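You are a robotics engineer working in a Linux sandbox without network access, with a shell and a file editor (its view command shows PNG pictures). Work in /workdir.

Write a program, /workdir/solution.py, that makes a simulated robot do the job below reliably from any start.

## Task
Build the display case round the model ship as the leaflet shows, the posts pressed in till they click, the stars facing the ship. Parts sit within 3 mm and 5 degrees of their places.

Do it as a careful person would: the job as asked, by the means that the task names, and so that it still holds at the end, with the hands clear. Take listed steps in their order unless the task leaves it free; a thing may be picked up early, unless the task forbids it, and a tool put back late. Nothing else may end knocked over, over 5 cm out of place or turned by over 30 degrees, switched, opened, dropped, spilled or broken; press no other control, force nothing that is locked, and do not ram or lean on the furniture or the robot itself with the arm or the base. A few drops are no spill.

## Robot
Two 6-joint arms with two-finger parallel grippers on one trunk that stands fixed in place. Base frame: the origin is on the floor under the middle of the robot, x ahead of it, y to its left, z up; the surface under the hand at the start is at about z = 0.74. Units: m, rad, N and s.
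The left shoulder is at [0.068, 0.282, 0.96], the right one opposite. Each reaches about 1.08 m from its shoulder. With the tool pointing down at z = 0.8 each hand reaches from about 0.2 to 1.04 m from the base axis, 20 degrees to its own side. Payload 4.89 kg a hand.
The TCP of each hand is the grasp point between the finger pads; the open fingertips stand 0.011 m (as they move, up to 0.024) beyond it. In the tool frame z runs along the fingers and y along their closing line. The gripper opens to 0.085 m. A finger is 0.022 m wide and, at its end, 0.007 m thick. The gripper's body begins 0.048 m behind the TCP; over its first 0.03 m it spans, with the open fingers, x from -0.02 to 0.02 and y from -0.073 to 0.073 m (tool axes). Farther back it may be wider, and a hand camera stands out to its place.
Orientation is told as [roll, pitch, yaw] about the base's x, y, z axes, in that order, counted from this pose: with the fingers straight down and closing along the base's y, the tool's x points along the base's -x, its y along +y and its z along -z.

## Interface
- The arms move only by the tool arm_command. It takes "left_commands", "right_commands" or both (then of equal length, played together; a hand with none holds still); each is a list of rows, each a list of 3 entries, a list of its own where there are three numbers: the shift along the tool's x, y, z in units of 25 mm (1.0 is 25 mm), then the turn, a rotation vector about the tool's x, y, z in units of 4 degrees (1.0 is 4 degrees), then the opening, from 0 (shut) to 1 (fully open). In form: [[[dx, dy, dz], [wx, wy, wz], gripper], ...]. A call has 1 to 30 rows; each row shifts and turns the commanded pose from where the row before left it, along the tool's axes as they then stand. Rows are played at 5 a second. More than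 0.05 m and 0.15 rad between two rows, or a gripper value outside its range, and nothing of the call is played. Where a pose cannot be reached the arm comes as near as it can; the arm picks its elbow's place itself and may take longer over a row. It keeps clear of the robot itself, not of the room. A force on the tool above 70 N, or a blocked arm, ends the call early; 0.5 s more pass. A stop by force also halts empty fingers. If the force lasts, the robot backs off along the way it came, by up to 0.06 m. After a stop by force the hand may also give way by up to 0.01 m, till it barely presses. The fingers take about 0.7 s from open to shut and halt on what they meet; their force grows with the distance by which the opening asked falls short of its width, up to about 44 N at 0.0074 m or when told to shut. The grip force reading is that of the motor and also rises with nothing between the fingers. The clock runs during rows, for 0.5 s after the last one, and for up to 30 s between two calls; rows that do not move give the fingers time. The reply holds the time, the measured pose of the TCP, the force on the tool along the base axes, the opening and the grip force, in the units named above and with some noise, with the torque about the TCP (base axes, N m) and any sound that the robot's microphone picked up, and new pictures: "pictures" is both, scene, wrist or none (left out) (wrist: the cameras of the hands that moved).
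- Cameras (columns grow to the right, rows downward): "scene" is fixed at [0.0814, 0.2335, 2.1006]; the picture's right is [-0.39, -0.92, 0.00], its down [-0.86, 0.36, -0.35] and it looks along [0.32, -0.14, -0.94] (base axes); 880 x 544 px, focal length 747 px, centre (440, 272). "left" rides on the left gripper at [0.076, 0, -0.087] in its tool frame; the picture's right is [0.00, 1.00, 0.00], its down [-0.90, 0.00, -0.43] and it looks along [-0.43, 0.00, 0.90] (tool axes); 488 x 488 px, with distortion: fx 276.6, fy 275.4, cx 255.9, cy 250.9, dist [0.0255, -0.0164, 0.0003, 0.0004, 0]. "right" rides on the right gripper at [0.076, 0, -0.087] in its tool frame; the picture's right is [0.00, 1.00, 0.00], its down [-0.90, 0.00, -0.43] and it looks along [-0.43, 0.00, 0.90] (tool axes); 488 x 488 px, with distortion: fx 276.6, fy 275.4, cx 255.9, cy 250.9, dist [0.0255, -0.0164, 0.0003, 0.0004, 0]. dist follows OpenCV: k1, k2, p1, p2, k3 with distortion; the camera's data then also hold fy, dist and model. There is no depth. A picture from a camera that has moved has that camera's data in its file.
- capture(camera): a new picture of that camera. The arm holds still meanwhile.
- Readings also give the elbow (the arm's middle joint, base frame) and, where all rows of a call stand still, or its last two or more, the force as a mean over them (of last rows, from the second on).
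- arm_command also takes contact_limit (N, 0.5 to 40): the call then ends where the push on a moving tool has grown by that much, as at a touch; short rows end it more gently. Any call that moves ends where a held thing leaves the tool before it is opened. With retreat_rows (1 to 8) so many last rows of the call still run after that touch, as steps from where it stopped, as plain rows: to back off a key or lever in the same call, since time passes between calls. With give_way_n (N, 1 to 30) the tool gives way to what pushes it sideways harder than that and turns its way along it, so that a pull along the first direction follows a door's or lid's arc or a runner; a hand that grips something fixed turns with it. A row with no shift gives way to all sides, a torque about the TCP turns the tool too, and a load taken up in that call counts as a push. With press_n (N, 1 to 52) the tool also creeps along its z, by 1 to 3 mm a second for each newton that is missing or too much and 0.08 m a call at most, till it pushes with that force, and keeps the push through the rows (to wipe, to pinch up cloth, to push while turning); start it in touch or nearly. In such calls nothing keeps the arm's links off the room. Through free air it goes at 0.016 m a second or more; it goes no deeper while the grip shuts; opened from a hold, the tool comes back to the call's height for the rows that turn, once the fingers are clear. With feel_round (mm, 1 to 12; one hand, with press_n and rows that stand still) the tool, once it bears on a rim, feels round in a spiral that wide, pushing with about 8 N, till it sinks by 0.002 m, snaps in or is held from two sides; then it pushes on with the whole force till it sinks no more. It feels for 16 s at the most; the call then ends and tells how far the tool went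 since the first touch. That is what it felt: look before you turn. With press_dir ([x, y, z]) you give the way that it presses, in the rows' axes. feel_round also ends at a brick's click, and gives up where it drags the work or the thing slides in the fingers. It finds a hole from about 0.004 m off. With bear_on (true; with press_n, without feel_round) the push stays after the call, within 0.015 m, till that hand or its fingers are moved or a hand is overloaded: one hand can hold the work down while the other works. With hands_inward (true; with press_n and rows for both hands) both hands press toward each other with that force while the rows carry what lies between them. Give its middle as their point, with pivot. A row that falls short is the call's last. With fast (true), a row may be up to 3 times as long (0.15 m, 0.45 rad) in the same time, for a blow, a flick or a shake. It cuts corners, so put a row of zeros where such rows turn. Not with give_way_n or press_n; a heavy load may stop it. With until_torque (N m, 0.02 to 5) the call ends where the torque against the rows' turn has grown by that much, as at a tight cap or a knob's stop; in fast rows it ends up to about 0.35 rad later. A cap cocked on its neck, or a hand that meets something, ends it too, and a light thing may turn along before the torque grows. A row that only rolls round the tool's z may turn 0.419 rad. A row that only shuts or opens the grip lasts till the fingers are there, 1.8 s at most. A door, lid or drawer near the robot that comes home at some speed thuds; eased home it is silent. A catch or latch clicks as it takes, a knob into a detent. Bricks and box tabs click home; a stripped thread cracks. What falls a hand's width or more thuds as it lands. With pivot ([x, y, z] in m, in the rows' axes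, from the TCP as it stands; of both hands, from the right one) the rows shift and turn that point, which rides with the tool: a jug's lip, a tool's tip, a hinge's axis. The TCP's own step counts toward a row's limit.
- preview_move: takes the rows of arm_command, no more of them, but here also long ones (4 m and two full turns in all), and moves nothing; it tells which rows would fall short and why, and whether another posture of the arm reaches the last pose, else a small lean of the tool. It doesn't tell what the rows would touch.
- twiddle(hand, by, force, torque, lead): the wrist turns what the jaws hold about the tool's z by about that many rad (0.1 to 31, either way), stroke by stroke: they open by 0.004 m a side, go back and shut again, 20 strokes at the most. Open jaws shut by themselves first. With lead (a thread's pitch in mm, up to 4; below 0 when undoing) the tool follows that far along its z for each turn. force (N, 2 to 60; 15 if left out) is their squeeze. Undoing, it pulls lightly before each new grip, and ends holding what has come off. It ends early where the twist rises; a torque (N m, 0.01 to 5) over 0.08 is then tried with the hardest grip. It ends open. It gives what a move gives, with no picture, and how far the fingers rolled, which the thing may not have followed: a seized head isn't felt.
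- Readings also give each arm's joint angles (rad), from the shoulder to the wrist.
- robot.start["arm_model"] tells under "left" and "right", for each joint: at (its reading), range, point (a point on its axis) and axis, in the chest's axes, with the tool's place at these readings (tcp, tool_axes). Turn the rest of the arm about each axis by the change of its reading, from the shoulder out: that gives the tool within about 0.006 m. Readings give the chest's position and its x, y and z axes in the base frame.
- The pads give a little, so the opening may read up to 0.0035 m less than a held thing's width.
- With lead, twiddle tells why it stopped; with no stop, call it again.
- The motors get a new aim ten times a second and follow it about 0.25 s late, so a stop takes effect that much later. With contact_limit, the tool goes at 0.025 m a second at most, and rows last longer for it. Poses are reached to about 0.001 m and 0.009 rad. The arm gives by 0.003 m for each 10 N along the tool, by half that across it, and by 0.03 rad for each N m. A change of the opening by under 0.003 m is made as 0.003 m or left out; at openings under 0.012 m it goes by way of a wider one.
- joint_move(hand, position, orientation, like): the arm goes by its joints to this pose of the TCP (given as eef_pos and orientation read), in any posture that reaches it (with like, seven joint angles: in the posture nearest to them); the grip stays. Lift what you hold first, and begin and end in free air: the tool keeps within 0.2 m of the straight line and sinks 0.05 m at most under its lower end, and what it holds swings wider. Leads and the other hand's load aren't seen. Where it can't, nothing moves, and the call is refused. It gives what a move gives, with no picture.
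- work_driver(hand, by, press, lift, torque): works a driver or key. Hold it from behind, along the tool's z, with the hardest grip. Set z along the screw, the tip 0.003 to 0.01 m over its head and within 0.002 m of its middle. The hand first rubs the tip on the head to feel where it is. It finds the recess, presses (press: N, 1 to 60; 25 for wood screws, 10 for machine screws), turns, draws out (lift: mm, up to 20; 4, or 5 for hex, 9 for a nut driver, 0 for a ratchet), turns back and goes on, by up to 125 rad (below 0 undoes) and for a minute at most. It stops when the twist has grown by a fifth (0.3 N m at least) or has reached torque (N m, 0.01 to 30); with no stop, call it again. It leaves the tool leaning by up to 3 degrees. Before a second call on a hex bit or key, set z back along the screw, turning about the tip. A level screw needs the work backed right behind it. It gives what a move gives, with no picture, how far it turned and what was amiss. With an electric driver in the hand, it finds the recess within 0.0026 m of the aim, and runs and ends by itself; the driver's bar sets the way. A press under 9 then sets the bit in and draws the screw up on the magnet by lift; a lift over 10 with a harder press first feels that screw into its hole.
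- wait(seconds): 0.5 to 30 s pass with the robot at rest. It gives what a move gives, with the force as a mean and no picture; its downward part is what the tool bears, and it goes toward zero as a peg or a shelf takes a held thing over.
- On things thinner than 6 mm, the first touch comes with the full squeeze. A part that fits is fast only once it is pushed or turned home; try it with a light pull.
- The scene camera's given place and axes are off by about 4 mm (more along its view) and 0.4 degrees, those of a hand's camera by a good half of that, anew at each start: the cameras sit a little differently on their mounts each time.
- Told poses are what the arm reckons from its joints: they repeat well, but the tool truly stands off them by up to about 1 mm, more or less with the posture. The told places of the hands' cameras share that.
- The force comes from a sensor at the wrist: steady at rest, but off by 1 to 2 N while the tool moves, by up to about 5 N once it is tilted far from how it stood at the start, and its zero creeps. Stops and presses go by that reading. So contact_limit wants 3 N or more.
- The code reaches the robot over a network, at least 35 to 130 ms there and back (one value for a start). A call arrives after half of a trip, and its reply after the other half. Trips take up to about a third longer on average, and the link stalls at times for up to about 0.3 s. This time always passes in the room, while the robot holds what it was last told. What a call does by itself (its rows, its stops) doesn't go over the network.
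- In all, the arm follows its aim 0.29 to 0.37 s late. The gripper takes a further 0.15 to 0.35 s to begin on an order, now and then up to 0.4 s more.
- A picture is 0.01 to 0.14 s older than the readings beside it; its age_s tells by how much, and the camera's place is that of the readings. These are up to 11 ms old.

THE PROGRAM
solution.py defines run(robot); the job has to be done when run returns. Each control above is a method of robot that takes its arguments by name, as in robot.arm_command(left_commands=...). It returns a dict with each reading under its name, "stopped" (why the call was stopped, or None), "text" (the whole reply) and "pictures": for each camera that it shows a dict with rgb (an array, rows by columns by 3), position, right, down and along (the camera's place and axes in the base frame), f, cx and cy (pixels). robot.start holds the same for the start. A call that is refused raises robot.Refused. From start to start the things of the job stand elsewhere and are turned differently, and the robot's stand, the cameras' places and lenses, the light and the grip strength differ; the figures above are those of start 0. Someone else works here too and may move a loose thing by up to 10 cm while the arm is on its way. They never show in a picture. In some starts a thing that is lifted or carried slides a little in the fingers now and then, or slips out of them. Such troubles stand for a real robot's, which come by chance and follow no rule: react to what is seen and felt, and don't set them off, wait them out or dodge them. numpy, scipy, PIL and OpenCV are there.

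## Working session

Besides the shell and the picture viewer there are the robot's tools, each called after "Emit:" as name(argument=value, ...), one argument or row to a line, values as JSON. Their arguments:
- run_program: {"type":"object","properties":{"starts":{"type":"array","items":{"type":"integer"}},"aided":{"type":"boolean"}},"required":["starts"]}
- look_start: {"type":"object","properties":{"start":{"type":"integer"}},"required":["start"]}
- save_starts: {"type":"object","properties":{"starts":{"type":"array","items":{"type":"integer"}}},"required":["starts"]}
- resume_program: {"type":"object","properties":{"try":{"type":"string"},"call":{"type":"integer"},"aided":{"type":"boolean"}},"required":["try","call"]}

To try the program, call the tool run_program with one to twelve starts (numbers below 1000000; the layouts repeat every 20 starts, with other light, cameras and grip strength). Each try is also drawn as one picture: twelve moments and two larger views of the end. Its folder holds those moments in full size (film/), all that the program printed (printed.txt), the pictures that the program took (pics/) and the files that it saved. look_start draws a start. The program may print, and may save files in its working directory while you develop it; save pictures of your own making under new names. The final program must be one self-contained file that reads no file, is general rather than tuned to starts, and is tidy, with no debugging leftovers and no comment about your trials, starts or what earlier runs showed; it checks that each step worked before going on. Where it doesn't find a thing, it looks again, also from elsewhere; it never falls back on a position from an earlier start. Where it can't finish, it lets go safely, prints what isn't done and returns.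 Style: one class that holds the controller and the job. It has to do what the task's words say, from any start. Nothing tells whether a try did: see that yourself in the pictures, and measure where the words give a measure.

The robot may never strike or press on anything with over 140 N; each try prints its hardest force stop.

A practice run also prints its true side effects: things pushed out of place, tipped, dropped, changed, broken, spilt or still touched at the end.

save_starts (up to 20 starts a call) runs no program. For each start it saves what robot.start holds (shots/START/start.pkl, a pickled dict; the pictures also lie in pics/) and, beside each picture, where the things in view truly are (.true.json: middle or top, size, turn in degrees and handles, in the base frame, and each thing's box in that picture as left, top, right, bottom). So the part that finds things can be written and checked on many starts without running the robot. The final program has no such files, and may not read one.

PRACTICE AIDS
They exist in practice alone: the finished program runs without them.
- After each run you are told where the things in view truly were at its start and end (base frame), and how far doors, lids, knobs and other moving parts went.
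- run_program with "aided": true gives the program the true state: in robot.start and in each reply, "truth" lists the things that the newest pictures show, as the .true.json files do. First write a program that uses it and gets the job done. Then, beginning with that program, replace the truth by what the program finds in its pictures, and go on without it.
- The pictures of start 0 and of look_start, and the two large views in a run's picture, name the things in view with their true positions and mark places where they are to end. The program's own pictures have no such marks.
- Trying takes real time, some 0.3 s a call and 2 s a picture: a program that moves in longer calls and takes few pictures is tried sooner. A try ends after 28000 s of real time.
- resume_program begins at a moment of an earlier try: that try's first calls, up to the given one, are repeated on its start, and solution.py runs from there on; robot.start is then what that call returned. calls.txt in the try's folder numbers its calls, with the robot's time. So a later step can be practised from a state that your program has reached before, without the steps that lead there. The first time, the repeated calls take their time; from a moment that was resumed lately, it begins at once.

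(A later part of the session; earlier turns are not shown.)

```bash
cd /workdir && grep -vE "thud|press|DRAWN|panel \[" $(ls -d runs/* | tail -1)/log.txt | cut -c16-140
```

```text
 0 (0.06, ((0, 4.5), (90, 4.5)), 5, 80, 12)
ll tip [-89.7 0.7] R 89.7 F [-4.9, -2.0, 2.1] w [61.2] None
 arc 60.0 tip [-43.6 79.5] R 90.7 F [-2.0, 0.7, 3.6] w [60.7] None
 arc 70.0 tip [-28.5 85.8] R 90.4 F [-1.0, 0.9, 3.3] w [60.7] None
 arc 80.0 tip [-12.7 89.4] R 90.3 F [-0.2, 1.0, 4.4] w [60.7] ([0.471, 0.226, 0.785], 173)
owered False tip [-11.2 74.2] R 75.1 F [0.7, -0.3, 3.8] w [62.8] ([0.48, 0.226, 0.785], 174)
HUT tip [-32.3 65.1] R 72.6 F [0.9, 0.0, 0.5] w [0.0] ([0.494, 0.227, 0.75], 90)
= 1 (0.06, ((0, 4.5), (90, 4.5)), 5, 70, 15)
all tip [-89.3 0.6] R 89.3 F [-5.1, 1.0, 1.9] w [61.5] None
 arc 61.2 tip [-41.2 80.4] R 90.4 F [-1.8, 1.9, 3.0] w [60.7] None
 arc 70.0 tip [-28.6 84.8] R 89.5 F [-0.3, 0.7, 0.6] w [60.7] ([0.464, 0.223, 0.783], 17)
owered False tip [-27.2 68.9] R 74.1 F [-0.1, 0.0, 0.6] w [60.5] ([0.464, 0.223, 0.783], 17)
HUT tip [-31.2 66.3] R 73.3 F [-0.2, 0.6, 0.8] w [2.7] ([0.477, 0.223, 0.785], 1)
= 2 (0.06, ((0, 4.5), (90, -5)), 5, 80, 20)
all tip [-89.3 0.7] R 89.3 F [-4.8, 1.4, 1.9] w [61.5] None
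 arc 60.0 tip [-43.4 79.2] R 90.3 F [-1.7, -0.6, 2.9] w [61.2] None
 arc 70.0 tip [-28.7 85.3] R 90.0 F [-1.4, 0.9, 3.0] w [61.2] None
 arc 80.0 tip [-13.4 87.7] R 88.7 F [0.1, 0.5, -0.3] w [60.7] ([0.472, 0.223, 0.785], 7)
owered False tip [-14.2 73.6] R 75.0 F [0.2, 0.3, 0.8] w [60.7] ([0.472, 0.223, 0.785], 7)
HUT tip [-31.3 67.0] R 74.0 F [0.2, 0.2, -0.1] w [2.7] ([0.477, 0.223, 0.785], 0)
= 3 (0.06, ((0, 4.5), (50, 20), (90, 0)), 5, 70, 15)
wall tip [-89.1 0.8] R 89.1 F [-5.2, 1.0, 1.7] w [61.2] None
  arc 61.2 tip [-40.9 80.0] R 89.8 F [0.3, 0.5, -0.5] w [60.5] None
  arc 70.0 tip [-26.7 81.6] R 85.8 F [0.2, 0.8, -0.5] w [60.5] ([0.465, 0.224, 0.784], 16)
lowered False tip [-23.6 66.7] R 70.7 F [0.3, 0.5, 0.0] w [60.5] ([0.465, 0.224, 0.784], 16)
SHUT tip [-31.4 67.0] R 74.0 F [-0.1, 0.3, 0.8] w [2.7] ([0.477, 0.224, 0.785], 0)
== 4 (0.06, ((0, 4.5), (30, 35), (90, 0)), 5, 70, 15)
wall tip [-89.5 0.9] R 89.5 F [-3.6, 0.9, 1.1] w [60.7] None
  arc 61.2 tip [-40.6 81.0] R 90.6 F [-0.9, -0.3, 1.1] w [60.5] None
  arc 70.0 tip [-26.3 81.8] R 85.9 F [0.0, 0.5, -0.5] w [60.5] ([0.465, 0.223, 0.784], 16)
lowered False tip [-22.7 67.3] R 71.0 F [0.1, 0.2, 0.2] w [60.5] ([0.465, 0.223, 0.784], 16)
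SHUT tip [-31.1 67.9] R 74.6 F [0.6, 0.6, 0.5] w [2.7] ([0.477, 0.223, 0.785], 0)
== 5 (0.06, ((0, 4.5), (90, 4.5)), 5, 80, 12)
wall tip [-88.9 0.9] R 88.9 F [-2.9, 1.1, 4.2] w [60.7] None
  arc 60.0 tip [-43.0 79.5] R 90.4 F [-1.6, -0.7, 3.1] w [60.5] None
  arc 70.0 tip [-27.8 86.1] R 90.5 F [-0.8, 1.0, 2.0] w [60.5] None
  arc 80.0 tip [-12.8 87.1] R 88.0 F [0.0, 0.5, -0.5] w [60.0] ([0.473, 0.224, 0.785], 7)
lowered False tip [-11.4 72.3] R 73.2 F [0.7, 0.6, 0.3] w [60.0] ([0.473, 0.224, 0.785], 7)
SHUT tip [-30.3 67.0] R 73.6 F [-1.0, 0.2, 0.4] w [2.7] ([0.478, 0.224, 0.785], 0)
== 6 (0.06, ((0, 4.5), (90, 4.5)), 5, 70, 15)
wall tip [-88.2 0.8] R 88.2 F [-5.3, 1.6, 1.5] w [61.2] None
  arc 61.2 tip [-39.7 80.8] R 90.0 F [-1.6, 1.1, 2.8] w [60.7] None
  arc 70.0 tip [-26.6 85.0] R 89.0 F [-0.5, 0.3, 1.1] w [60.5] ([0.465, 0.225, 0.784], 16)
lowered False tip [-25.9 69.7] R 74.3 F [0.4, 0.7, 0.5] w [60.5] ([0.465, 0.225, 0.784], 17)
SHUT tip [-30.5 66.8] R 73.4 F [0.6, 0.7, 0.2] w [2.7] ([0.478, 0.225, 0.785], 0)
== 7 (0.06, ((0, 4.5), (90, -5)), 5, 80, 20)
wall tip [-88.5 0.9] R 88.5 F [-3.1, 1.5, 1.4] w [60.5] None
  arc 60.0 tip [-42.6 79.4] R 90.1 F [-1.4, 1.3, 2.7] w [60.5] None
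  arc 70.0 tip [-28.4 85.6] R 90.2 F [-0.9, -0.4, 2.8] w [60.5] None
  arc 80.0 tip [-13.4 88.4] R 89.4 F [0.0, 0.5, 0.4] w [60.0] ([0.472, 0.225, 0.785], 7)
lowered False tip [-13.5 74.2] R 75.4 F [0.5, 0.8, 0.7] w [60.0] ([0.473, 0.225, 0.785], 7)
SHUT tip [-30.1 67.2] R 73.7 F [0.3, 0.3, 0.2] w [2.7] ([0.478, 0.225, 0.785], 0)
== 8 (0.06, ((0, 4.5), (50, 20), (90, 0)), 5, 70, 15)
wall tip [-87.9 0.7] R 87.9 F [-5.4, -1.3, 0.6] w [61.2] None
  arc 61.2 tip [-39.5 79.9] R 89.1 F [0.2, 0.5, -1.1] w [60.5] None
  arc 70.0 tip [-25.5 81.1] R 85.0 F [-0.3, 0.3, 0.0] w [60.5] ([0.466, 0.224, 0.784], 16)
lowered False tip [-22.7 66.2] R 70.0 F [0.3, 0.4, 0.4] w [60.5] ([0.466, 0.224, 0.784], 16)
SHUT tip [-30.3 67.1] R 73.7 F [-0.1, 0.5, 0.3] w [2.7] ([0.478, 0.224, 0.785], 0)
== 9 (0.06, ((0, 4.5), (30, 35), (90, 0)), 5, 70, 15)
wall tip [-88.8 0.7] R 88.8 F [-2.5, 0.9, 4.5] w [60.7] None
  arc 61.2 tip [-40.1 81.1] R 90.4 F [-1.1, -1.1, 1.5] w [60.5] None
  arc 70.0 tip [-26.5 85.1] R 89.2 F [0.0, 0.2, -0.3] w [60.0] ([0.466, 0.225, 0.784], 17)
lowered False tip [-23.3 69.9] R 73.7 F [0.5, 0.6, 0.0] w [60.0] ([0.466, 0.225, 0.784], 17)
SHUT tip [-31.4 66.9] R 73.9 F [0.8, 0.6, 0.9] w [2.7] ([0.477, 0.225, 0.785], 0)
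```

```bash
cd /workdir; ls; ls dev dev/src; md5sum solution.py dev/solution_v6_tested.py; wc -l dev/src/*.py; cat dev/build.sh
```

```text
dev
pics
runs
shots
solution.py
start0
dev:
base.py
build.sh
e1.py
e2.py
e3.py
e4.py
e5.py
ed.py
f1.py
f13.txt
f14.txt
f2.py
f3.py
f4.py
found_013.pkl
found_014.pkl
g1.py
geo.py
m0.txt
m1.txt
mock.py
models.py
o13.txt
o14.txt
off.py
pl.py
prog.py
refine.py
show.py
showdrops.py
solution_v6_tested.py
src
src_v1
src_v2
src_v3
src_v4
src_v5
src_v6
st.py
t1.py
t10.py
t11.py
t12.py
t13.py
t14.py
t15.py
t2.py
t3.py
t4.py
t5.py
t6.py
t7.py
t8.py
t9.py
tools.py
vis.py
w_collect.py
w_drop.py
w_early.py
w_flat.py
w_log.py
w_planA.py
w_planB.py
w_planC.py
w_r1.py
w_resume.py
w_run.py
w_s.py
w_x1.py
w_x2.py
w_x3.py
w_x4.py
w_x5.py

dev/src:
10_head.py
20_see.py
30_move.py
40_find.py
50_job.py
83323e7aecc85696c80d2bc1aec62324  solution.py
bcfba352271b407cb331d37f7b3d4de5  dev/solution_v6_tested.py
  356 dev/src/10_head.py
  164 dev/src/20_see.py
  179 dev/src/30_move.py
  331 dev/src/40_find.py
  328 dev/src/50_job.py
 1358 total
#!/bin/bash
# usage: build.sh [dev tail files...]  -> solution.py ; always also dev/prog.py (plain)
cd /workdir
python3 - "$@" <<'P'
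import sys,glob
parts=[open(f).read().rstrip('\n') for f in sorted(glob.glob('dev/src/*.py'))]
src='\n\n'.join(parts)+'\n'
open('dev/prog.py','w').write(src)
if sys.argv[1:]!=['-']:
    open('solution.py','w').write(src+''.join('\n\n'+open(f).read() for f in sys.argv[1:]))
P
```

```bash
cd /workdir/dev; cat src/50_job.py
```

```text
    # ----- The job -----

    def place_of(self, name):
        return self.at['plinth'] @ PARTS[name]['place']

    def stand_of(self, name):
        return self.at['board'] @ self.stand[name]

    def targets(self, name):
        """The poses in which a part is in its place, those in which it is on its stand, and any on the table."""
        turns, rests = PARTS[name]['turns'], PARTS[name].get('rests', ())
        targets = [self.place_of(name) @ turns, self.stand_of(name) @ [*turns, HALF_TURN]]
        return targets + [self.at['board'] @ FORECOURT @ rest @ turns for rest in rests]

    @staticmethod
    def hover(name):
        """How far over its place a part hangs free, even if it has slid down in the fingers."""
        return PARTS[name]['depth'] + PARTS[name]['play'] + 0.006

    def serves(self, hand, name, tool, backs, spare):
        """Whether a hand can take up a pose on a part, and the poses over it and back from it, with height to spare."""
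        tools = [tool, *(tool @ pose(*back) for back in [(0, 0, -0.02), (0, 0, -0.05), *backs])]
        raised = [shifted(T, z=spare) for T in [shifted(tool, z=self.hover(name)), *tools[2:]]]
        return self.is_clear(tools, PARTS[name]['opening'], 0.5 * MM) and self.in_reach(hand, [tool, *raised])

    def plan_placing(self, hand, name, targets, hold, spare=0.0):
        """The easiest of the targets that a hand with this hold on a part can bring it to, if any."""
        for target in targets[np.argsort(effort(targets @ hold))]:
            if effort(target @ hold) < 150 and self.serves(hand, name, target @ hold, (), spare):
                return target
        return None

    def plan_grasp(self, name):
        """The easiest hand and tool pose to take a part with, so that it can go to its place or else be set down
        for a better grip; None and None if there are none. After repeated fumbles other grips get their chance."""
        part, ways = PARTS[name], self.targets(name)
        costs, holds = part['holds']
        tools = (self.at[name] @ part['turns'])[:, None] @ holds
        onward = [effort(targets[:, None] @ holds).min(0) + (0, 40, 150)[min(k, 2)] for k, targets in enumerate(ways)]
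        costs = costs + effort(tools) + np.array(onward)[:, None]
        costs = np.add.outer([30.0 * (hand != part['hand']) for hand in HANDS], costs)
        costs += np.random.default_rng(self.fumbles).uniform(0, 10 * max(self.fumbles - 2, 0), costs.shape)
        spare = 0.03 / self.fumbles
        can_take = functools.cache(lambda side, k: self.serves(HANDS[side], name, tools[k], part['looks'], spare))
        for side, way, turn, hold in np.argwhere(costs < 300)[np.argsort(costs[costs < 300])]:
            if (can_take(side, (turn, hold))
                    and self.plan_placing(HANDS[side], name, ways[way], holds[hold], 0.012) is not None):
                self.at[name] = self.at[name] @ part['turns'][turn]
                return HANDS[side], tools[turn, hold]
        return None, None

    def draw(self, name, places, opening):
        """Sets the fingertips on a lying part and draws it through level poses that begin just over it;
        tells whether there was room for that."""
        tools = [place @ pose(z=fingertips(opening)) @ DOWN for place in places]
        way, grasp = line(tools, 0.015, 0.15), inv(tools[0]) @ shifted(self.at[name], z=0.003)
        if not (self.is_clear(tools[:1], opening, 0) and self.is_clear(way, opening, 0, [(SHAPES[name], grasp)], name)
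                and self.in_reach(self.hand, tools, check_way=True)):
            return False
        self.set_opening(opening)
        self.travel(tools[0])
        for start, goal in zip([tools[0], *way], way):
            if self.reading[self.hand + '_wrist_force'][2] < 2:
                self.rise(-0.04, stride=0.003, touch=3)
                self.press(4, rows=2)
            self.rub(start, goal, 4, DOWN[:3, 2])
            self.at[name] = goal @ grasp
            if norm(self.reading[self.hand + '_wrist_force'][:2]) > 7:
                break
        self.rise(0.04, stride=0.01)
        return True

    def draw_aside(self, name):
        """Draws a lying post away from what it lies against."""
        middle = self.at[name] @ pose(z=0.045)
        over = pose(*middle[:3, 3], np.arctan2(middle[1, 2], middle[0, 2]) % np.pi - np.pi / 2) @ pose(z=0.014)
        any(self.draw(name, [over @ pose(0.005 * side), over @ pose(0.035 * side)], 0.0) for side in (1, -1))

    def stand_up(self, name, x, y):
        """With one fingertip pushes a flat panel against the board's edge and swings it up about that edge,
        till it leans on the finger; then grips it and puts it back in its rack."""
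        def tool(angle, radius=0.09):
            tip = foot @ pose(pitch=angle * DEG) @ pose(-radius, 0, 0.6 * MM, pitch=(-4.5 - 1.5 * angle) * DEG)
            return tip @ pose(0.03, 0, fingertips(0.06), -90 * DEG) @ DOWN
        foot = self.at['board'] @ pose(BOARD_EDGE, y, -0.009)
        self.use(PARTS[name]['hand'])
        self.set_opening(0.06)
        self.travel(shifted(tool(0, BOARD_EDGE - x + 0.06), z=0.02))
        self.rise(-0.03, stride=0.002, touch=3)
        self.rub(self.tool(), at_height(tool(0, 0.093), self.tool()[2, 3]), 2, DOWN[:3, 2])
        self.rub(tool(0), tool(0), 5, foot[:3, 0], dwell=12)
        miss = (self.tool() - tool(0))[:3, 3]
        if norm(miss) < 0.005:
            foot = shifted(foot, *miss)
            for angle in range(10, 71, 10):
                self.rub(tool(angle - 10), tool(angle), 5, (foot @ pose(pitch=(angle - 5) * DEG))[:3, 0])
            grip = foot @ pose(-2 * MM, 0, 0.088, -90 * DEG) @ DOWN
            if not self.move(grip, stride=0.005, touch=6):
                self.at[name] = foot @ pose(-2 * MM, yaw=np.pi * (self.at[name][2, 0] < 0))
                self.grip(name, grip)
                self.set_down()
                self.lose(name, 'was stood up and put back in its rack')
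        self.rise(0.04, stride=0.005)

    def retrieve(self, name):
        """Draws a lying panel to the table in front of the board, its top edge to the robot, or stands it up there."""
        middle = inv(self.at['board']) @ self.at[name] @ pose(z=0.045)
        x, y, z = middle[:3, 3]
        skew = min((np.arctan2(-T[1, 2], -T[0, 2]) for T in middle @ PARTS[name]['turns']), key=abs)
        if -0.16 < x - BOARD_EDGE < -0.044 and -0.2 < y < 0.32 and abs(skew) < 10 * DEG:
            self.stand_up(name, x, y)
            return
        for side, turn, (opening, spot) in itertools.product(
                sorted(np.arange(-0.2, 0.21, 0.02), key=abs), (np.clip(skew, -np.pi / 2, np.pi / 2), 0),
                ((0.07, 0), (0.02, -0.03), (0.02, 0.03))):
            lane = BOARD_EDGE - 0.11
            end = np.clip(y + side + np.copysign(0.17 * turn, 0.1 - y - side), -0.15, 0.28)
            places = [pose(*place, z + 0.02, yaw) @ pose(y=spot) for *place, yaw in
                      ((x, y, turn), (x, y + side, turn), (lane, y + side, turn), (lane, end, 0))]
            if self.draw(name, self.at['board'] @ places, opening):
                return

    def approach(self, name, back):
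        """Brings the best hand to a pose back from its grip on a part, and gives that grip's tool pose."""
        hand, tool = self.plan_grasp(name)
        if hand is None:
            if name in POSTS:
                self.draw_aside(name)
            elif name in PANELS:
                self.retrieve(name)
            self.lose(name, 'lay where no hand could take it')
        self.use(hand)
        self.set_opening(PARTS[name]['opening'])
        self.travel(tool @ pose(*back))
        return tool

    def fetch(self, name):
        """Looks at a part, goes to it and takes it."""
        part, views = PARTS[name], self.sightings.pop(name, [])
        self.fumbles += 1
        for look in part['looks']:
            self.approach(name, look)
            views.append(self.look())
            self.locate(name, views, part['loose'])
        tool = self.approach(name, (0, 0, -0.05))
        if (self.settle_on(tool @ pose(z=-0.045), STILL)
                or self.move(self.aim[self.hand] @ pose(z=0.045), stride=0.005, touch=5)):
            self.draw_back(0.04)
            self.lose(name, 'could not be reached for something in the way')
        self.grip(name, tool)

    def grip(self, name, tool):
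        """Shuts the fingers on a part, with the hand come to a tool pose, and lifts it."""
        part = PARTS[name]
        self.set_opening(0.0)
        if not 0.6 < self.width() / part['width'] < 1.6:
            self.set_opening(part['opening'])
            self.draw_back(0.05)
            self.lose(name, 'was not between the fingers')
        grasp = inv(tool) @ self.at.pop(name)
        if name == 'ship':  # the pads turn it square to them
            grasp = step(np.r_[STILL, np.cross(grasp[:3, 1], [0, np.sign(grasp[1, 1]), 0])]) @ grasp
            grasp[1, 3] = 0
        self.grasp = step(twist_of(inv(self.tool()) @ tool) * [1, 0, 1, 0, 1, 0]) @ grasp
        self.held, self.fumbles, self.tries = name, 0, 0
        self.home.discard(name)
        self.rise(0.02, stride=0.008)

    def holding_at(self, T, height):
        """The tool's pose with the held part at a height over a pose."""
        return shifted(T, z=height) @ inv(self.grasp)

    def hover_over(self, T):
        """Carries the held part over a pose, looks, and fits the part anew: it may have slid in the fingers."""
        name, part = self.held, PARTS[self.held]
        if name == 'ship' and norm((self.held_pose() - self.at['plinth'])[:2, 3]) > 0.25:
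            self.travel(self.holding_at(shifted(T, *(self.stand_of(name) - T)[:3, 3]), 0.035), ROUND_THE_RACKS)
        self.travel(self.holding_at(T, self.hover(name)))
        view = self.look()
        if part['slide']:
            pads = shifted(self.held_pose(), *(self.tool() @ pose(z=0.018) - self.held_pose())[:3, 3])
            fits = [self.fit_thing(name, shifted(self.held_pose(), z=-drop), [view], part['slide'], pads)
                    for drop in np.arange(-0.006, part['play'], 0.003)]
            found, support = max(fits, key=lambda fit: fit[1])
            if support > 0.5:
                self.grasp = inv(self.tool()) @ found
        return view

    def lower_into(self, T, feel):
        """Lowers the held part into a pose by touch; with feel it searches round where it is stopped.
        Returns how far over the pose it has ended."""
        part = PARTS[self.held]
        foot = apply(self.grasp, [0, 0, part['shape']['low'][2]])
        if not self.settle_on(self.holding_at(T, part['depth'] + 0.005), foot):
            self.rise(-part['depth'] - 0.01, stride=0.003, touch=5)
        if feel and self.held not in PANELS and (self.held_pose() - T)[2, 3] > part['slack']:
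            self.press(8, rows=2, feel_round=3)
        return (self.held_pose() - T)[2, 3]

    def let_go(self, T):
        """Takes the push off without lifting, opens the fingers and draws them back."""
        name = self.held
        self.move(at_height(self.aim[self.hand], self.tool()[2, 3] - 0.7 * MM))
        self.held, self.at[name] = None, T
        self.set_opening(PARTS[name]['opening'])
        self.draw_back(0.05)

    def set_down(self):
        """Puts the held part on its stand or else on the table in front of the board, if need be just as it is held."""
        name = self.held
        stands = (self.plan_placing(self.hand, name, targets, inv(self.grasp)) for targets in self.targets(name)[1:])
        stand = next((T for T in stands if T is not None), None)
        if stand is None:
            corners = apply(self.held_pose(), SHAPES[name]['wires']).reshape(-1, 3)
            base = np.r_[corners[:, :2].mean(0), corners[:, 2].min()]
            stand = shifted(self.held_pose(), *(self.at['board'] @ FORECOURT)[:3, 3] - base)
        self.hover_over(stand)
        for aside in (0, 1, -1, 2, -2, 0):
            if self.lower_into(stand @ pose(aside * MM), feel=True) < min(PARTS[name]['slack'], 0.8 * RACK_HEIGHT * MM):
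                break
        self.let_go(stand)

    def seat(self, name):
        """Puts the held part in its place; if its grip does not serve, it is set down to be taken afresh."""
        part = PARTS[name]
        place = self.plan_placing(self.hand, name, self.targets(name)[0], inv(self.grasp))
        self.tries += 1
        if place is None or self.tries > 3:
            self.set_down()
            self.lose(name, 'was set down for a new grip')
        within = inv(self.at['plinth']) @ place
        self.follow_plinth(self.hover_over(place), place)
        place, self.clicked = self.at['plinth'] @ within, False
        if self.lower_into(place, feel=self.tries > 1) > part['slack']:
            self.rise(0.015, stride=0.005)
            raise RuntimeError(f'the {name} did not go in')
        for force in part['forces'][:4 if norm(lean(self.tool())) < 10 * DEG else 1]:
            if not self.clicked and (self.held_pose() - place)[2, 3] > -0.003:
                self.press(force)
        down = self.clicked if name in POSTS else abs((self.held_pose() - place)[2, 3]) < 1.5 * MM
        self.let_go(place)
        if down:
            self.home.add(name)

    def push_home(self, name):
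        """Pushes on the top of a part with the fingertips, and so feels whether it is down."""
        part = PARTS[name]
        self.use(part['hand'])
        top = self.place_of(name) @ pose(*part['top']) @ pose(z=fingertips(part['gap']))
        tools = top @ QUARTER_TURNS @ DOWN
        tool = tools[np.abs(heading(tools) - heading(self.tool())).argmin()]
        self.travel(shifted(tool, z=0.02))
        self.set_opening(part['gap'])
        self.clicked = False
        touched = self.settle_on(shifted(tool, z=0.014), [0, 0, 0.02]) or self.rise(-0.02, stride=0.003, touch=4)
        for force in part['forces']:
            if touched and not self.clicked and (self.tool() - tool)[2, 3] < 0.008:
                self.press(force)
        height = (self.tool() - tool)[2, 3]
        self.rise(0.03, stride=0.01)
        if not self.clicked and abs(height) > 1.5 * MM:
            self.lose(name, f'was felt {height / MM:.0f} mm off its height')
        self.home.add(name)

    def is_in(self, name):
        """Whether a part has gone into its place, though maybe not yet all the way down."""
        errors = [twist_of(inv(place) @ self.at[name]) for place in self.targets(name)[0]]
        return any(norm(e[:2]) < 0.003 and abs(e[2]) < PARTS[name]['slack'] and norm(e[3:]) < 5 * DEG for e in errors)

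    def inspect(self, name):
        """Looks from above whether a part is in its place, and whether the ship is still in its own."""
        self.travel(self.at['plinth'] @ pose(z=0.16) @ DOWN)
        self.set_opening(FULL_OPENING)
        view = self.look()
        self.follow_plinth(view, self.at['plinth'])
        for checked in [name] + ['ship'] * (name not in ('ship', 'cover')):
            spread = (0.7, 0.4, 1, 0.1, 0.5, 0.3) if checked in PANELS else np.multiply(PARTS[checked]['loose'], 0.5)
            self.locate(checked, [view], spread)
            if checked in PANELS:
                self.orient_panel(checked, [view], self.at[checked])
            if not self.is_in(checked):
                self.lose(checked, 'is not in its place')
            self.at[checked] = self.place_of(checked)
            self.done.add(checked)

    def undone(self):
        return [name for name in PARTS if name not in self.done]

    def install_next(self):
        """Gets the first part that is not yet in its place there, from whatever state it is in."""
        for name in list(self.lost):
            self.find_again(name)
        name = self.held or self.undone()[0]
        if not self.held and not self.is_in(name):
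            self.fetch(name)
        if self.held:
            self.seat(name)
        if name not in self.home:
            self.push_home(name)
        self.inspect(name)

    def persist(self, action):
        """Tries a step till it works; tells whether it did."""
        stuck = False
        for _ in range(ATTEMPTS):
            before = self.tool()
            try:
                if stuck:
                    self.unwind()
                action()
                return True
            except (RuntimeError, ValueError, self.robot.Refused) as trouble:
                print(f"{self.reading['t']:.0f} s: {trouble}")
                stuck = norm((self.tool() - before)[:3, 3]) < 0.01
        return False

    def build(self):
        """Does the whole job; however far it gets, it puts down what it holds, parks the hand and reports."""
        going = self.persist(self.survey)
        while going and self.undone():
            going = self.persist(self.install_next)
        self.persist(lambda: self.held and self.set_down())
        self.persist(lambda: self.travel(PARKED[self.hand]))
        print('Not done: ' + ', '.join(self.undone()) if self.undone() else 'The display case is built.')


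def run(robot):
    CaseBuilder(robot).build()
```

```bash
cd /workdir/dev; cat src/10_head.py
```

```text
"""Builds the display case round the model ship: ship, posts, starry panel, clear panels, cover.

Things are found by laying edge models of them over the pictures. Each hand first feels the plinth's height and
fits its camera to it. Every part is looked at before it is taken and again over its place, is lowered by touch,
and is checked once it is let go. A part that has been moved or has slipped out is searched for and taken again.
Poses are 4 x 4 matrices in m; the models are drawn in mm.
"""
import contextlib
import functools
import itertools

import cv2
import numpy as np
from numpy.linalg import inv, norm
from scipy.optimize import linear_sum_assignment
from scipy.spatial import ConvexHull
from scipy.spatial.transform import Rotation

MM, DEG = 0.001, np.pi / 180
MM_DEG = np.repeat([MM, DEG], 3)
HANDS = ('left', 'right')
DOWN = np.diag([-1.0, 1.0, -1.0, 1.0])  # the tool with its fingers down and its camera toward the robot
HERE = np.eye(4)
STILL = [0.0, 0.0, 0.0]
CORNERS = ((1, 1), (-1, 1), (1, -1), (-1, -1))
TABLE = 0.74  # rough height; the hands measure it
HALF_WIDTH = 0.6  # the table stands in a corner: the arms stay within its width
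LINK_RADIUS = 0.065
FULL_OPENING = 0.085
GIVE = 0.53 * MM  # how far the arm's aim sinks under the tool for each newton of push
CELL = 0.003
GRID = np.mgrid[0.26:1.14:CELL, -HALF_WIDTH:HALF_WIDTH:CELL, 0:1].transpose(1, 2, 3, 0)[:, :, 0]


# ----- Poses -----

def pose(x=0.0, y=0.0, z=0.0, yaw=0.0, pitch=0.0, roll=0.0):
    T = np.eye(4)
    T[:3, :3], T[:3, 3] = Rotation.from_euler('xyz', [roll, pitch, yaw]).as_matrix(), (x, y, z)
    return T


def step(twist):
    """The pose that a shift and a rotation vector make; also for an array of them."""
    twist = np.array(twist, float)
    T = np.tile(HERE, (*twist.shape[:-1], 1, 1))
    T[..., :3, :3], T[..., :3, 3] = Rotation.from_rotvec(twist[..., 3:]).as_matrix(), twist[..., :3]
    return T


def twist_of(T):
    return np.r_[T[:3, 3], Rotation.from_matrix(T[:3, :3]).as_rotvec()]


def apply(T, points):
    return np.asarray(points) @ T[:3, :3].T + T[:3, 3]


def shifted(T, x=0.0, y=0.0, z=0.0):
    """The pose moved along the base's axes."""
    T = T.copy()
    T[:3, 3] += x, y, z
    return T


def at_height(T, z):
    return shifted(T, z=z - T[2, 3])


def heading(tool):
    """A tool's turn about the vertical; also for an array of tool poses."""
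    T = tool @ DOWN
    return np.arctan2(T[..., 1, 0] - T[..., 0, 1], T[..., 0, 0] + T[..., 1, 1])


def lean(tool):
    """The level rotation vector by which a tool leans after its turn about the vertical."""
    return twist_of(tool @ DOWN @ pose(yaw=-heading(tool)))[3:]


def effort(tools):
    """How awkward tool poses are: it grows with their lean and their turn, and is huge where they face backward."""
    tilt, turn = np.arccos(np.clip(-tools[..., 2, 2], -1, 1)) / DEG, heading(tools)
    return tilt ** 2 / 60 + 3 * np.abs(turn + 0.1) + 1000 * (np.abs(turn) > 165 * DEG)


def blend(a, b, shares):
    """Tool poses between two others; they never turn through the back, where the wrist ends."""
    start, end = (np.r_[T[:3, 3], lean(T), STILL, 0, 0, heading(T)] for T in (a, b))
    between = start + np.multiply.outer(shares, end - start)
    return step(between[..., :6]) @ step(between[..., 6:]) @ DOWN


def line(corners, stride, turn):
    """Tool poses along straight legs, at most stride (m) and turn (rad) apart; the first corner is left out."""
    poses = []
    for a, b in zip(corners, corners[1:]):
        angle = abs(heading(b) - heading(a)) + norm(lean(b) - lean(a))
        count = np.ceil(max(norm((b - a)[:3, 3]) / stride, angle / turn, 1e-6))
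        poses += list(blend(a, b, np.arange(1, count + 1) / count))
    return poses


def distinct(features, radius, count):
    """The indices of the first so many rows that are more than a radius apart."""
    free, chosen = np.ones(len(features), bool), []
    while free.any() and len(chosen) < count:
        chosen.append(free.argmax())
        free &= norm(features - features[chosen[-1]], axis=1) > radius
    return chosen


# ----- Models -----

def box(x0, x1, y0, y1, z0, z1):
    return [(x, y, z) for x in (x0, x1) for y in (y0, y1) for z in (z0, z1)]


def prism(outline, y0, y1):
    return [(x, y, z) for x, z in outline for y in (y0, y1)]


def slope(x0, x1, y0, y1, z0):
    return prism([(x0, z0), (x0, z0 + 1.7), (x1, z0 + 9.6), (x1, z0)], y0, y1)


def ring(x, y, z, radius, count):
    return [(x + radius * np.cos(a), y + radius * np.sin(a), z) for a in np.arange(count) * 2 * np.pi / count]


def oblong(half_x, half_y, z):
    return [(half_x * a, half_y * b, z) for a, b in ((1, 1), (-1, 1), (-1, -1), (1, -1))]


def model(solids=(), clear=(), marks=(), piece=10, faint=12.0, channels=np.eye(3)):
    """Face planes, edges and short edge pieces of convex solids, each given by its corners in mm.

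    Clear solids hide nothing and show all their edges; marks are mere outlines. An edge counts as seen
    where the picture, mixed by channels, changes across it by about faint or more.
    """
    hulls, edges = [], []
    for corners, opaque in [(c, True) for c in solids] + [(c, False) for c in clear]:
        corners = np.unique(np.array(corners, float), axis=0)
        planes = np.unique(ConvexHull(corners).equations.round(5) + 0.0, axis=0)
        hulls.append(planes * [1, 1, 1, MM])
        on = np.abs(corners @ planes[:, :3].T + planes[:, 3]) < 0.02
        for i, j in itertools.combinations(range(len(planes)), 2):
            ends = corners[on[:, i] & on[:, j]]
            if len(ends) == 2:
                edges.append((*ends, planes[i, :3] * opaque, planes[j, :3] * opaque))
    for outline in marks:
        edges += [(a, b, STILL, STILL) for a, b in zip(np.array(outline), np.roll(outline, 1, 0))]
    pieces = []
    for a, b, n1, n2 in edges:
        count = int(np.ceil(norm(b - a) / piece))
        pieces += [((a + (b - a) * (k + 0.5) / count) * MM, (b - a) / count / 2 * MM, n1, n2) for k in range(count)]
    faces = max(map(len, hulls), default=1)
    hulls = np.reshape([np.resize(planes, (faces, 4)) for planes in hulls], (-1, faces, 4))
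    wires = np.array(edges)[:, :2] * MM
    return dict(zip(('mid', 'half', 'n1', 'n2'), np.transpose(pieces, (1, 0, 2))), solids=solids, wires=wires,
                hulls=hulls, opaque=hulls[:len(solids)], low=wires.min((0, 1)), high=wires.max((0, 1)),
                channels=channels / faint)


def pierced(hulls, starts, ends, margin=0.0):
    """Which straight lines run through any of some convex hulls, these grown by a margin."""
    near, far = (hulls[..., :3] @ points.T + hulls[..., 3:] - margin for points in (starts, ends))
    cross = near / np.where(near == far, 1e-9, near - far)
    enter = np.where(near > 0, np.where(far < 0, cross, 2), 0).max(1)
    leave = np.where((far > 0) & (near <= 0), cross, 1).min(1)
    return (enter < leave).any(0)


def crosses(wires, thing, margin):
    """Whether any of some straight lines comes within a margin of a thing (model, pose)."""
    shape, wires = thing[0], apply(inv(thing[1]), wires)
    wires = wires[np.all((wires.max(1) > shape['low'] - margin) & (wires.min(1) < shape['high'] + margin), axis=1)]
    return len(wires) > 0 and pierced(shape['hulls'], wires[:, 0], wires[:, 1], margin).any()


def collide(first, second, margin):
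    return any(crosses(apply(T, shape['wires']), other, margin)
               for (shape, T), other in ((first, second), (second, first)))


def fingertips(width):
    """How far the fingertips stand beyond the TCP at an opening, in m."""
    return (23.5 - 12.5 * min(max(width, 0) / FULL_OPENING, 1) ** 2.5) * MM


@functools.lru_cache(None)
def gripper_model(width_mm, whole):
    """Fingers, links and palm in the tool frame; whole adds the camera and the wrist."""
    half, tip = width_mm / 2, fingertips(width_mm * MM) / MM
    solids = [box(-22, 22, -45, 45, -100, -46)]
    for s in (1, -1):
        solids.append(box(-11, 11, s * half, s * (half + 7), tip - 38, tip))
        solids.append(box(-8, 8, s * half, s * (half + 11), tip - 8, tip - 8)
                      + box(-12, 12, s * half, s * (half + 14), tip - 32, tip - 32))
        solids.append(box(-20, 20, s * half, s * (half + 24), tip - 33, tip - 33)
                      + box(-20, 20, s * min(half, 20), s * (50 + 0.6 * half), -75, -75))
    if whole:
        solids += [box(-60, 102, -38, 38, -125, -70), box(-50, 50, -50, 50, -300, -100)]
    return model(solids)


# ----- The things of the job; x points to the back of the table, y to the left -----

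RACK_HEIGHT = 23.5
RACKS = [pose(x * MM, 225 * MM) for x in (-75, -25, 25, 75)]
HOLDERS = [pose(-100 * MM, y * MM, 16 * MM) for y in (-165, -225, -285, -345)]
RAILS = pose(50 * MM, -250 * MM, 10 * MM)
BOARD_EDGE = -0.15
FORECOURT = pose(-0.21, 0.02, -0.009, 90 * DEG)  # the table in front of the board
ROUND_THE_RACKS = [[], [(-0.2, 0.39, 0)], [(0, 0.45, 0), (-0.2, 0.39, 0)]]  # low ways to the forecourt

BOARD = model([box(x + s * 2.1, x + s * 10, 185, 265, 0, RACK_HEIGHT) for x in (-75, -25, 25, 75) for s in (1, -1)]
              + [box(-115, -85, y - 15, y + 15, 0, 16) for y in (-165, -225, -285, -345)]
              + [box(-20, 120, y - 5, y + 5, 0, 9.6) for y in (-205, -295)], marks=[oblong(144, 414, 0)], piece=15)
TABLE_TOP = model([box(-500, 500, -700, 700, -60, -9), box(-150, 150, -420, 420, -9, 0)], piece=20)
LEAFLET = model([prism([(157, -9), (298, 256), (352, -9)], -212, 212)], piece=20)
PLINTH = model([box(-72, 72, -102, 102, -24, 0), box(-6, 6, -9, 9, 0, 18), box(-2.5, 2.5, -6, 6, 18, 27)])
PLINTH_RIM = model(marks=[oblong(72, 102, -1.5)], faint=6, channels=np.array([[-1.0], [2.0], [-1.0]]))
SHIP = model([slope(-56.3, -32.3, -8, 8, 0), box(-32.3, 39.7, -8, 8, 0, 9.6), slope(-32.3, -16.3, -8, 8, 9.6),
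              box(-16.3, 23.7, -8, 8, 9.6, 19.2), box(23.7, 39.7, -8, 8, 9.6, 19.2),
              slope(-16.3, -0.3, -8, 8, 19.2), box(-0.3, 23.7, -8, 8, 19.2, 28.8)]
             + [slope(-24.3, -8.3, s * 24, s * 40, 0) for s in (1, -1)]
             + [box(-8.3, 39.7, s * 24, s * 40, 0, 9.6) for s in (1, -1)]
             + [box(-0.3, 23.7, s * 8, s * 32, 9.6, 12.8) for s in (1, -1)], piece=8)
POST = model([box(a * 1.6, a * 8, b * 1.6, b * 8, 0, 87.7) + box(a * 3.3, a * 8, b * 3.3, b * 8, 91, 91)
              for a, b in CORNERS] + [box(-3, 3, -3, 3, 0, 88), box(-5, 5, -5, 5, -12, 0),
                                      box(-1.8, 1.8, -1.8, 1.8, 88, 95) + [(0, 0, 100)]])
COVER = model([ring(0, 0, 4, 11.1, 16) + ring(0, 0, 25.3, 11.1, 16)], [box(-68, 68, -98, 98, 0, 3)],
              [ring(56 * a, 86 * b, 3, 2.9, 8) for a, b in CORNERS], piece=15, faint=4)

# Coloured spots (colour, weight, place in mm) that a thing is first searched by; the best score is 1.
SHIP_SPOTS = [('red', 0.25, (12, 0, 29)), ('red', 0.25, (-16, 32, 6)), ('red', 0.25, (-16, -32, 6)),
              ('blue', 0.25, (-8, 0, 25))]
PLINTH_SPOTS = [('green', weight / 16, (a * u * (72 + margin), b * v * (102 + margin), 0))
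                for weight, margin in ((1, 10), (-1, -10))
                for a, b in CORNERS for u, v in ((1, 0.25), (1, 0.75), (0.25, 1), (0.75, 1))]
PLANET = np.array([[-1.5, -45, 60]]) * MM  # on the starry side of the starry panel

HALF_TURN = pose(yaw=np.pi)
QUARTER_TURNS = [pose(yaw=k * np.pi / 2) for k in range(4)]
PANEL_TURNS = [HERE, HALF_TURN, pose(z=0.09, roll=np.pi), pose(z=0.09, pitch=np.pi)]


def holds(width, spots, yaws, pitches, rolls=(0,), depths=(0,)):
    """Tool poses on a part, and their costs: the fingertips lie some depth beyond a spot and the tool leans
    about that (mm and degrees). The first spot, yaw and depth are the best."""
    costs, tools = [], []
    for (i, spot), (j, yaw), (k, depth), pitch, roll in itertools.product(
            enumerate(spots), enumerate(yaws), enumerate(depths), pitches, rolls):
        costs.append(4 * i + j + 4 * k + 3 * abs(roll))
        tools.append(pose(*np.multiply(spot, MM), yaw * DEG) @ DOWN @ pose(pitch=pitch * DEG, roll=roll * DEG)
                     @ pose(z=depth * MM - fingertips(width)))
    return np.array(costs), np.array(tools)


# What is known of each kind of part:
#   body: half the size of the box that it is searched by when it has fallen, in mm
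#   turns: the turns that leave it the same
#   rests: poses in which it can lie on the table and be taken up again
#   holds, width, opening: the ways to grip it, its width there, the opening to come with
#   looks: where it is looked at from, as shifts of the grip along the tool's axes
#   loose, slide: how far it may be off where it waits, and in the fingers (mm and degrees, as for fit)
#   play: how far it can slide down before it leaves the fingers
#   depth, slack: how deep it goes into its place, and how far over that it may stop and still have gone in
#   top, gap: a point on its top for the fingertips to push on, and their opening for that
#   forces: the pushes, in N, that are tried in turn to get it home
SHIP_KIND = dict(
    shape=SHIP, turns=[HERE], width=0.016, opening=0.034, looks=[(0, 0, -0.11), (0, 0, -0.04)],
    holds=holds(0.016, [(0, 0, 15.2), (-13, 0, 15.2), (-13, 0, 18.2), (-28, 0, 9.2)], (0, 180), range(-40, 41, 8),
                range(-24, 25, 6)),
    loose=(4, 4, 3, 4, 4, 4), slide=(2, 0.5, 3, 3, 3, 0.5), play=0.015, depth=0.009, slack=0.005,
    top=(0.006, 0, 0.0305), gap=0.0, forces=(8,))
POST_KIND = dict(
    shape=POST, body=(8, 8, 45.5), turns=QUARTER_TURNS, width=0.016, opening=0.026, looks=[(0, 0, -0.055)],
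    holds=holds(0.016, [(0, 0, z) for z in (62, 74, 45, 84, 28, 10)], (0,), range(-180, 180, 15), depths=(4.3, 0, -2)),
    rests=[pose(z=0.008, yaw=yaw * DEG, pitch=np.pi / 2) @ pose(z=-0.045) for yaw in range(0, 360, 45)],
    loose=(1.5, 1.5, 0.5, 0.3, 0.3, 1), slide=(0.3, 0.2, 5, 0.1, 0.5, 0.2), play=0.033, depth=0.012, slack=0.005,
    top=(0, 0, 0.091), gap=0.007, forces=(8, 14, 20, 26, 33, 41, 50))
COVER_KIND = dict(
    shape=COVER, body=(68, 98, 1.5), turns=[HERE, HALF_TURN], width=0.022, opening=0.047, looks=[(0, 0, -0.05)],
    holds=holds(0.022, [(0, 0, 7), (0, 0, 12)], (0, 45, -45, 90, -90), range(-45, 46, 15)),
    loose=(3, 3, 0.5, 0.2, 0.2, 2), slide=(0.7, 0.2, 1.5, 0.2, 1, 1), play=0.02, depth=0.01, slack=0.004,
    top=(0, 0, 0.0253), gap=0.0, forces=(5,))


def panel_kind(half, clear=True):
    """What is known of a panel of this half length, in mm."""
    plate = [box(-1.5, 1.5, -half, half, 0, 90)]
    spots = [(0, 0, 52.5), (0, 0, 68)] + [(0, s * (half - inset), z)
                                          for inset, z in ((28, 62), (24, 45), (15, 75)) for s in (1, -1)]
    return dict(
        shape=model(clear=plate, piece=15, faint=4) if clear else model(plate, piece=15, faint=6),
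        body=(1.5, half, 45), turns=PANEL_TURNS if clear else [HERE], width=0.003, opening=0.016,
        looks=[(0, 0.045, -0.06)], holds=holds(0.003, spots, (-90, 90), range(-90, 91, 15)),
        loose=(0.7, 2, 0.3, 0.1, 0.5, 0.3), slide=None, play=0.032, depth=0.093, slack=0.04,
        top=(0, 0, 0.09), gap=0.0, forces=(5,))


# The parts in the leaflet's order, with the hand that takes each and its place on the plinth.
PARTS = {
    'ship': dict(SHIP_KIND, hand='left', place=pose(0, 0, 0.018, 90 * DEG)),
    'back left post': dict(POST_KIND, hand='left', place=pose(0.056, 0.086)),
    'front left post': dict(POST_KIND, hand='right', place=pose(-0.056, 0.086)),
    'back right post': dict(POST_KIND, hand='right', place=pose(0.056, -0.086)),
    'front right post': dict(POST_KIND, hand='right', place=pose(-0.056, -0.086)),
    'starry panel': dict(panel_kind(82, clear=False), hand='left', place=pose(0.056, 0)),
    'right panel': dict(panel_kind(52), hand='left', place=pose(0, -0.086, yaw=90 * DEG)),
    'left panel': dict(panel_kind(52), hand='left', place=pose(0, 0.086, yaw=90 * DEG)),
    'front panel': dict(panel_kind(82), hand='left', place=pose(-0.056, 0)),
    'cover': dict(COVER_KIND, hand='right', place=pose(0, 0, 0.091)),
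}
POSTS = [name for name in PARTS if name.endswith('post')]
PANELS = [name for name in PARTS if name.endswith('panel')]
SHAPES = dict({name: part['shape'] for name, part in PARTS.items()}, board=BOARD, plinth=PLINTH)

PARKED = {'left': pose(0.42, 0.39, 1.03) @ DOWN, 'right': pose(0.42, -0.39, 1.03) @ DOWN}
ELBOW_ROOM = 0.21  # how far the working arm stays from the parked hand
FREE_AIR = (0.58, 0.0, 1.15)
OVERHEAD = TABLE + 0.21  # a height of the tool that clears all things on the board
LOOKOUTS = [(0.62, 0), (0.62, 0.3), (0.62, -0.3), (0.42, 0.15), (0.42, -0.15), (0.8, 0.35), (0.8, -0.35)]
STATIONS = [(-0.02, 0, 0), (-0.05, 0.1, 0), (-0.12, 0, 0), (-0.05, -0.1, 0), (-0.03, 0, 70), (-0.03, 0, -70)]
CLOSE_STATIONS = [(0, 0, -100), (0, 0, -35), (0, 0, 35), (0, 0, 100)]  # x, y and yaw of the tool about a place
# A fit begins with random trials at these scales and ends with least squares on edges within these widths (pixels).
FIT_ROUNDS = [((1, 0.5, 0.25, 0.1), 0), ((0.5, 0.2, 0.08), 0), ((), 1.5), ((), 1), ((), 0.7), ((), 0.7)]
ATTEMPTS = 14


class CaseBuilder:
    """Drives the two arms and does the job. A step that fails raises RuntimeError and is tried again."""

    def __init__(self, robot):
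        self.robot = robot
        self.reading = robot.start
        self.level = dict.fromkeys(HANDS, 0.0)  # added to each arm's told height, so that both agree at the plinth
        self.aim = {hand: self.tool(hand) for hand in HANDS}
        self.opening = dict.fromkeys(HANDS, FULL_OPENING)
        self.mount = {name: inv(self.carrier(name)) @ self.told_camera(picture)
                      for name, picture in robot.start['pictures'].items()}
        self.hand = 'left'  # the hand at work; the other one is parked
        self.held = None  # name of the part in that hand
        self.grasp = None  # that part's pose in the tool frame
        self.at = {}  # poses of the things found, but for the held one
        self.lost = {}  # last poses of the things that have to be searched for
        self.sightings = {}  # close views of the parts that were found again
        self.stand = {}  # where each part can be set down, in the board's frame
        self.home = set()  # the parts that were heard or felt to go home
        self.done = set()  # those that were also seen in their places
        self.fumbles = 0  # how often in a row a part could not be taken
        self.tries = 0  # how often the held part has been brought to its place
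        self.clicked = False
        self.random = np.random.default_rng(0)
```

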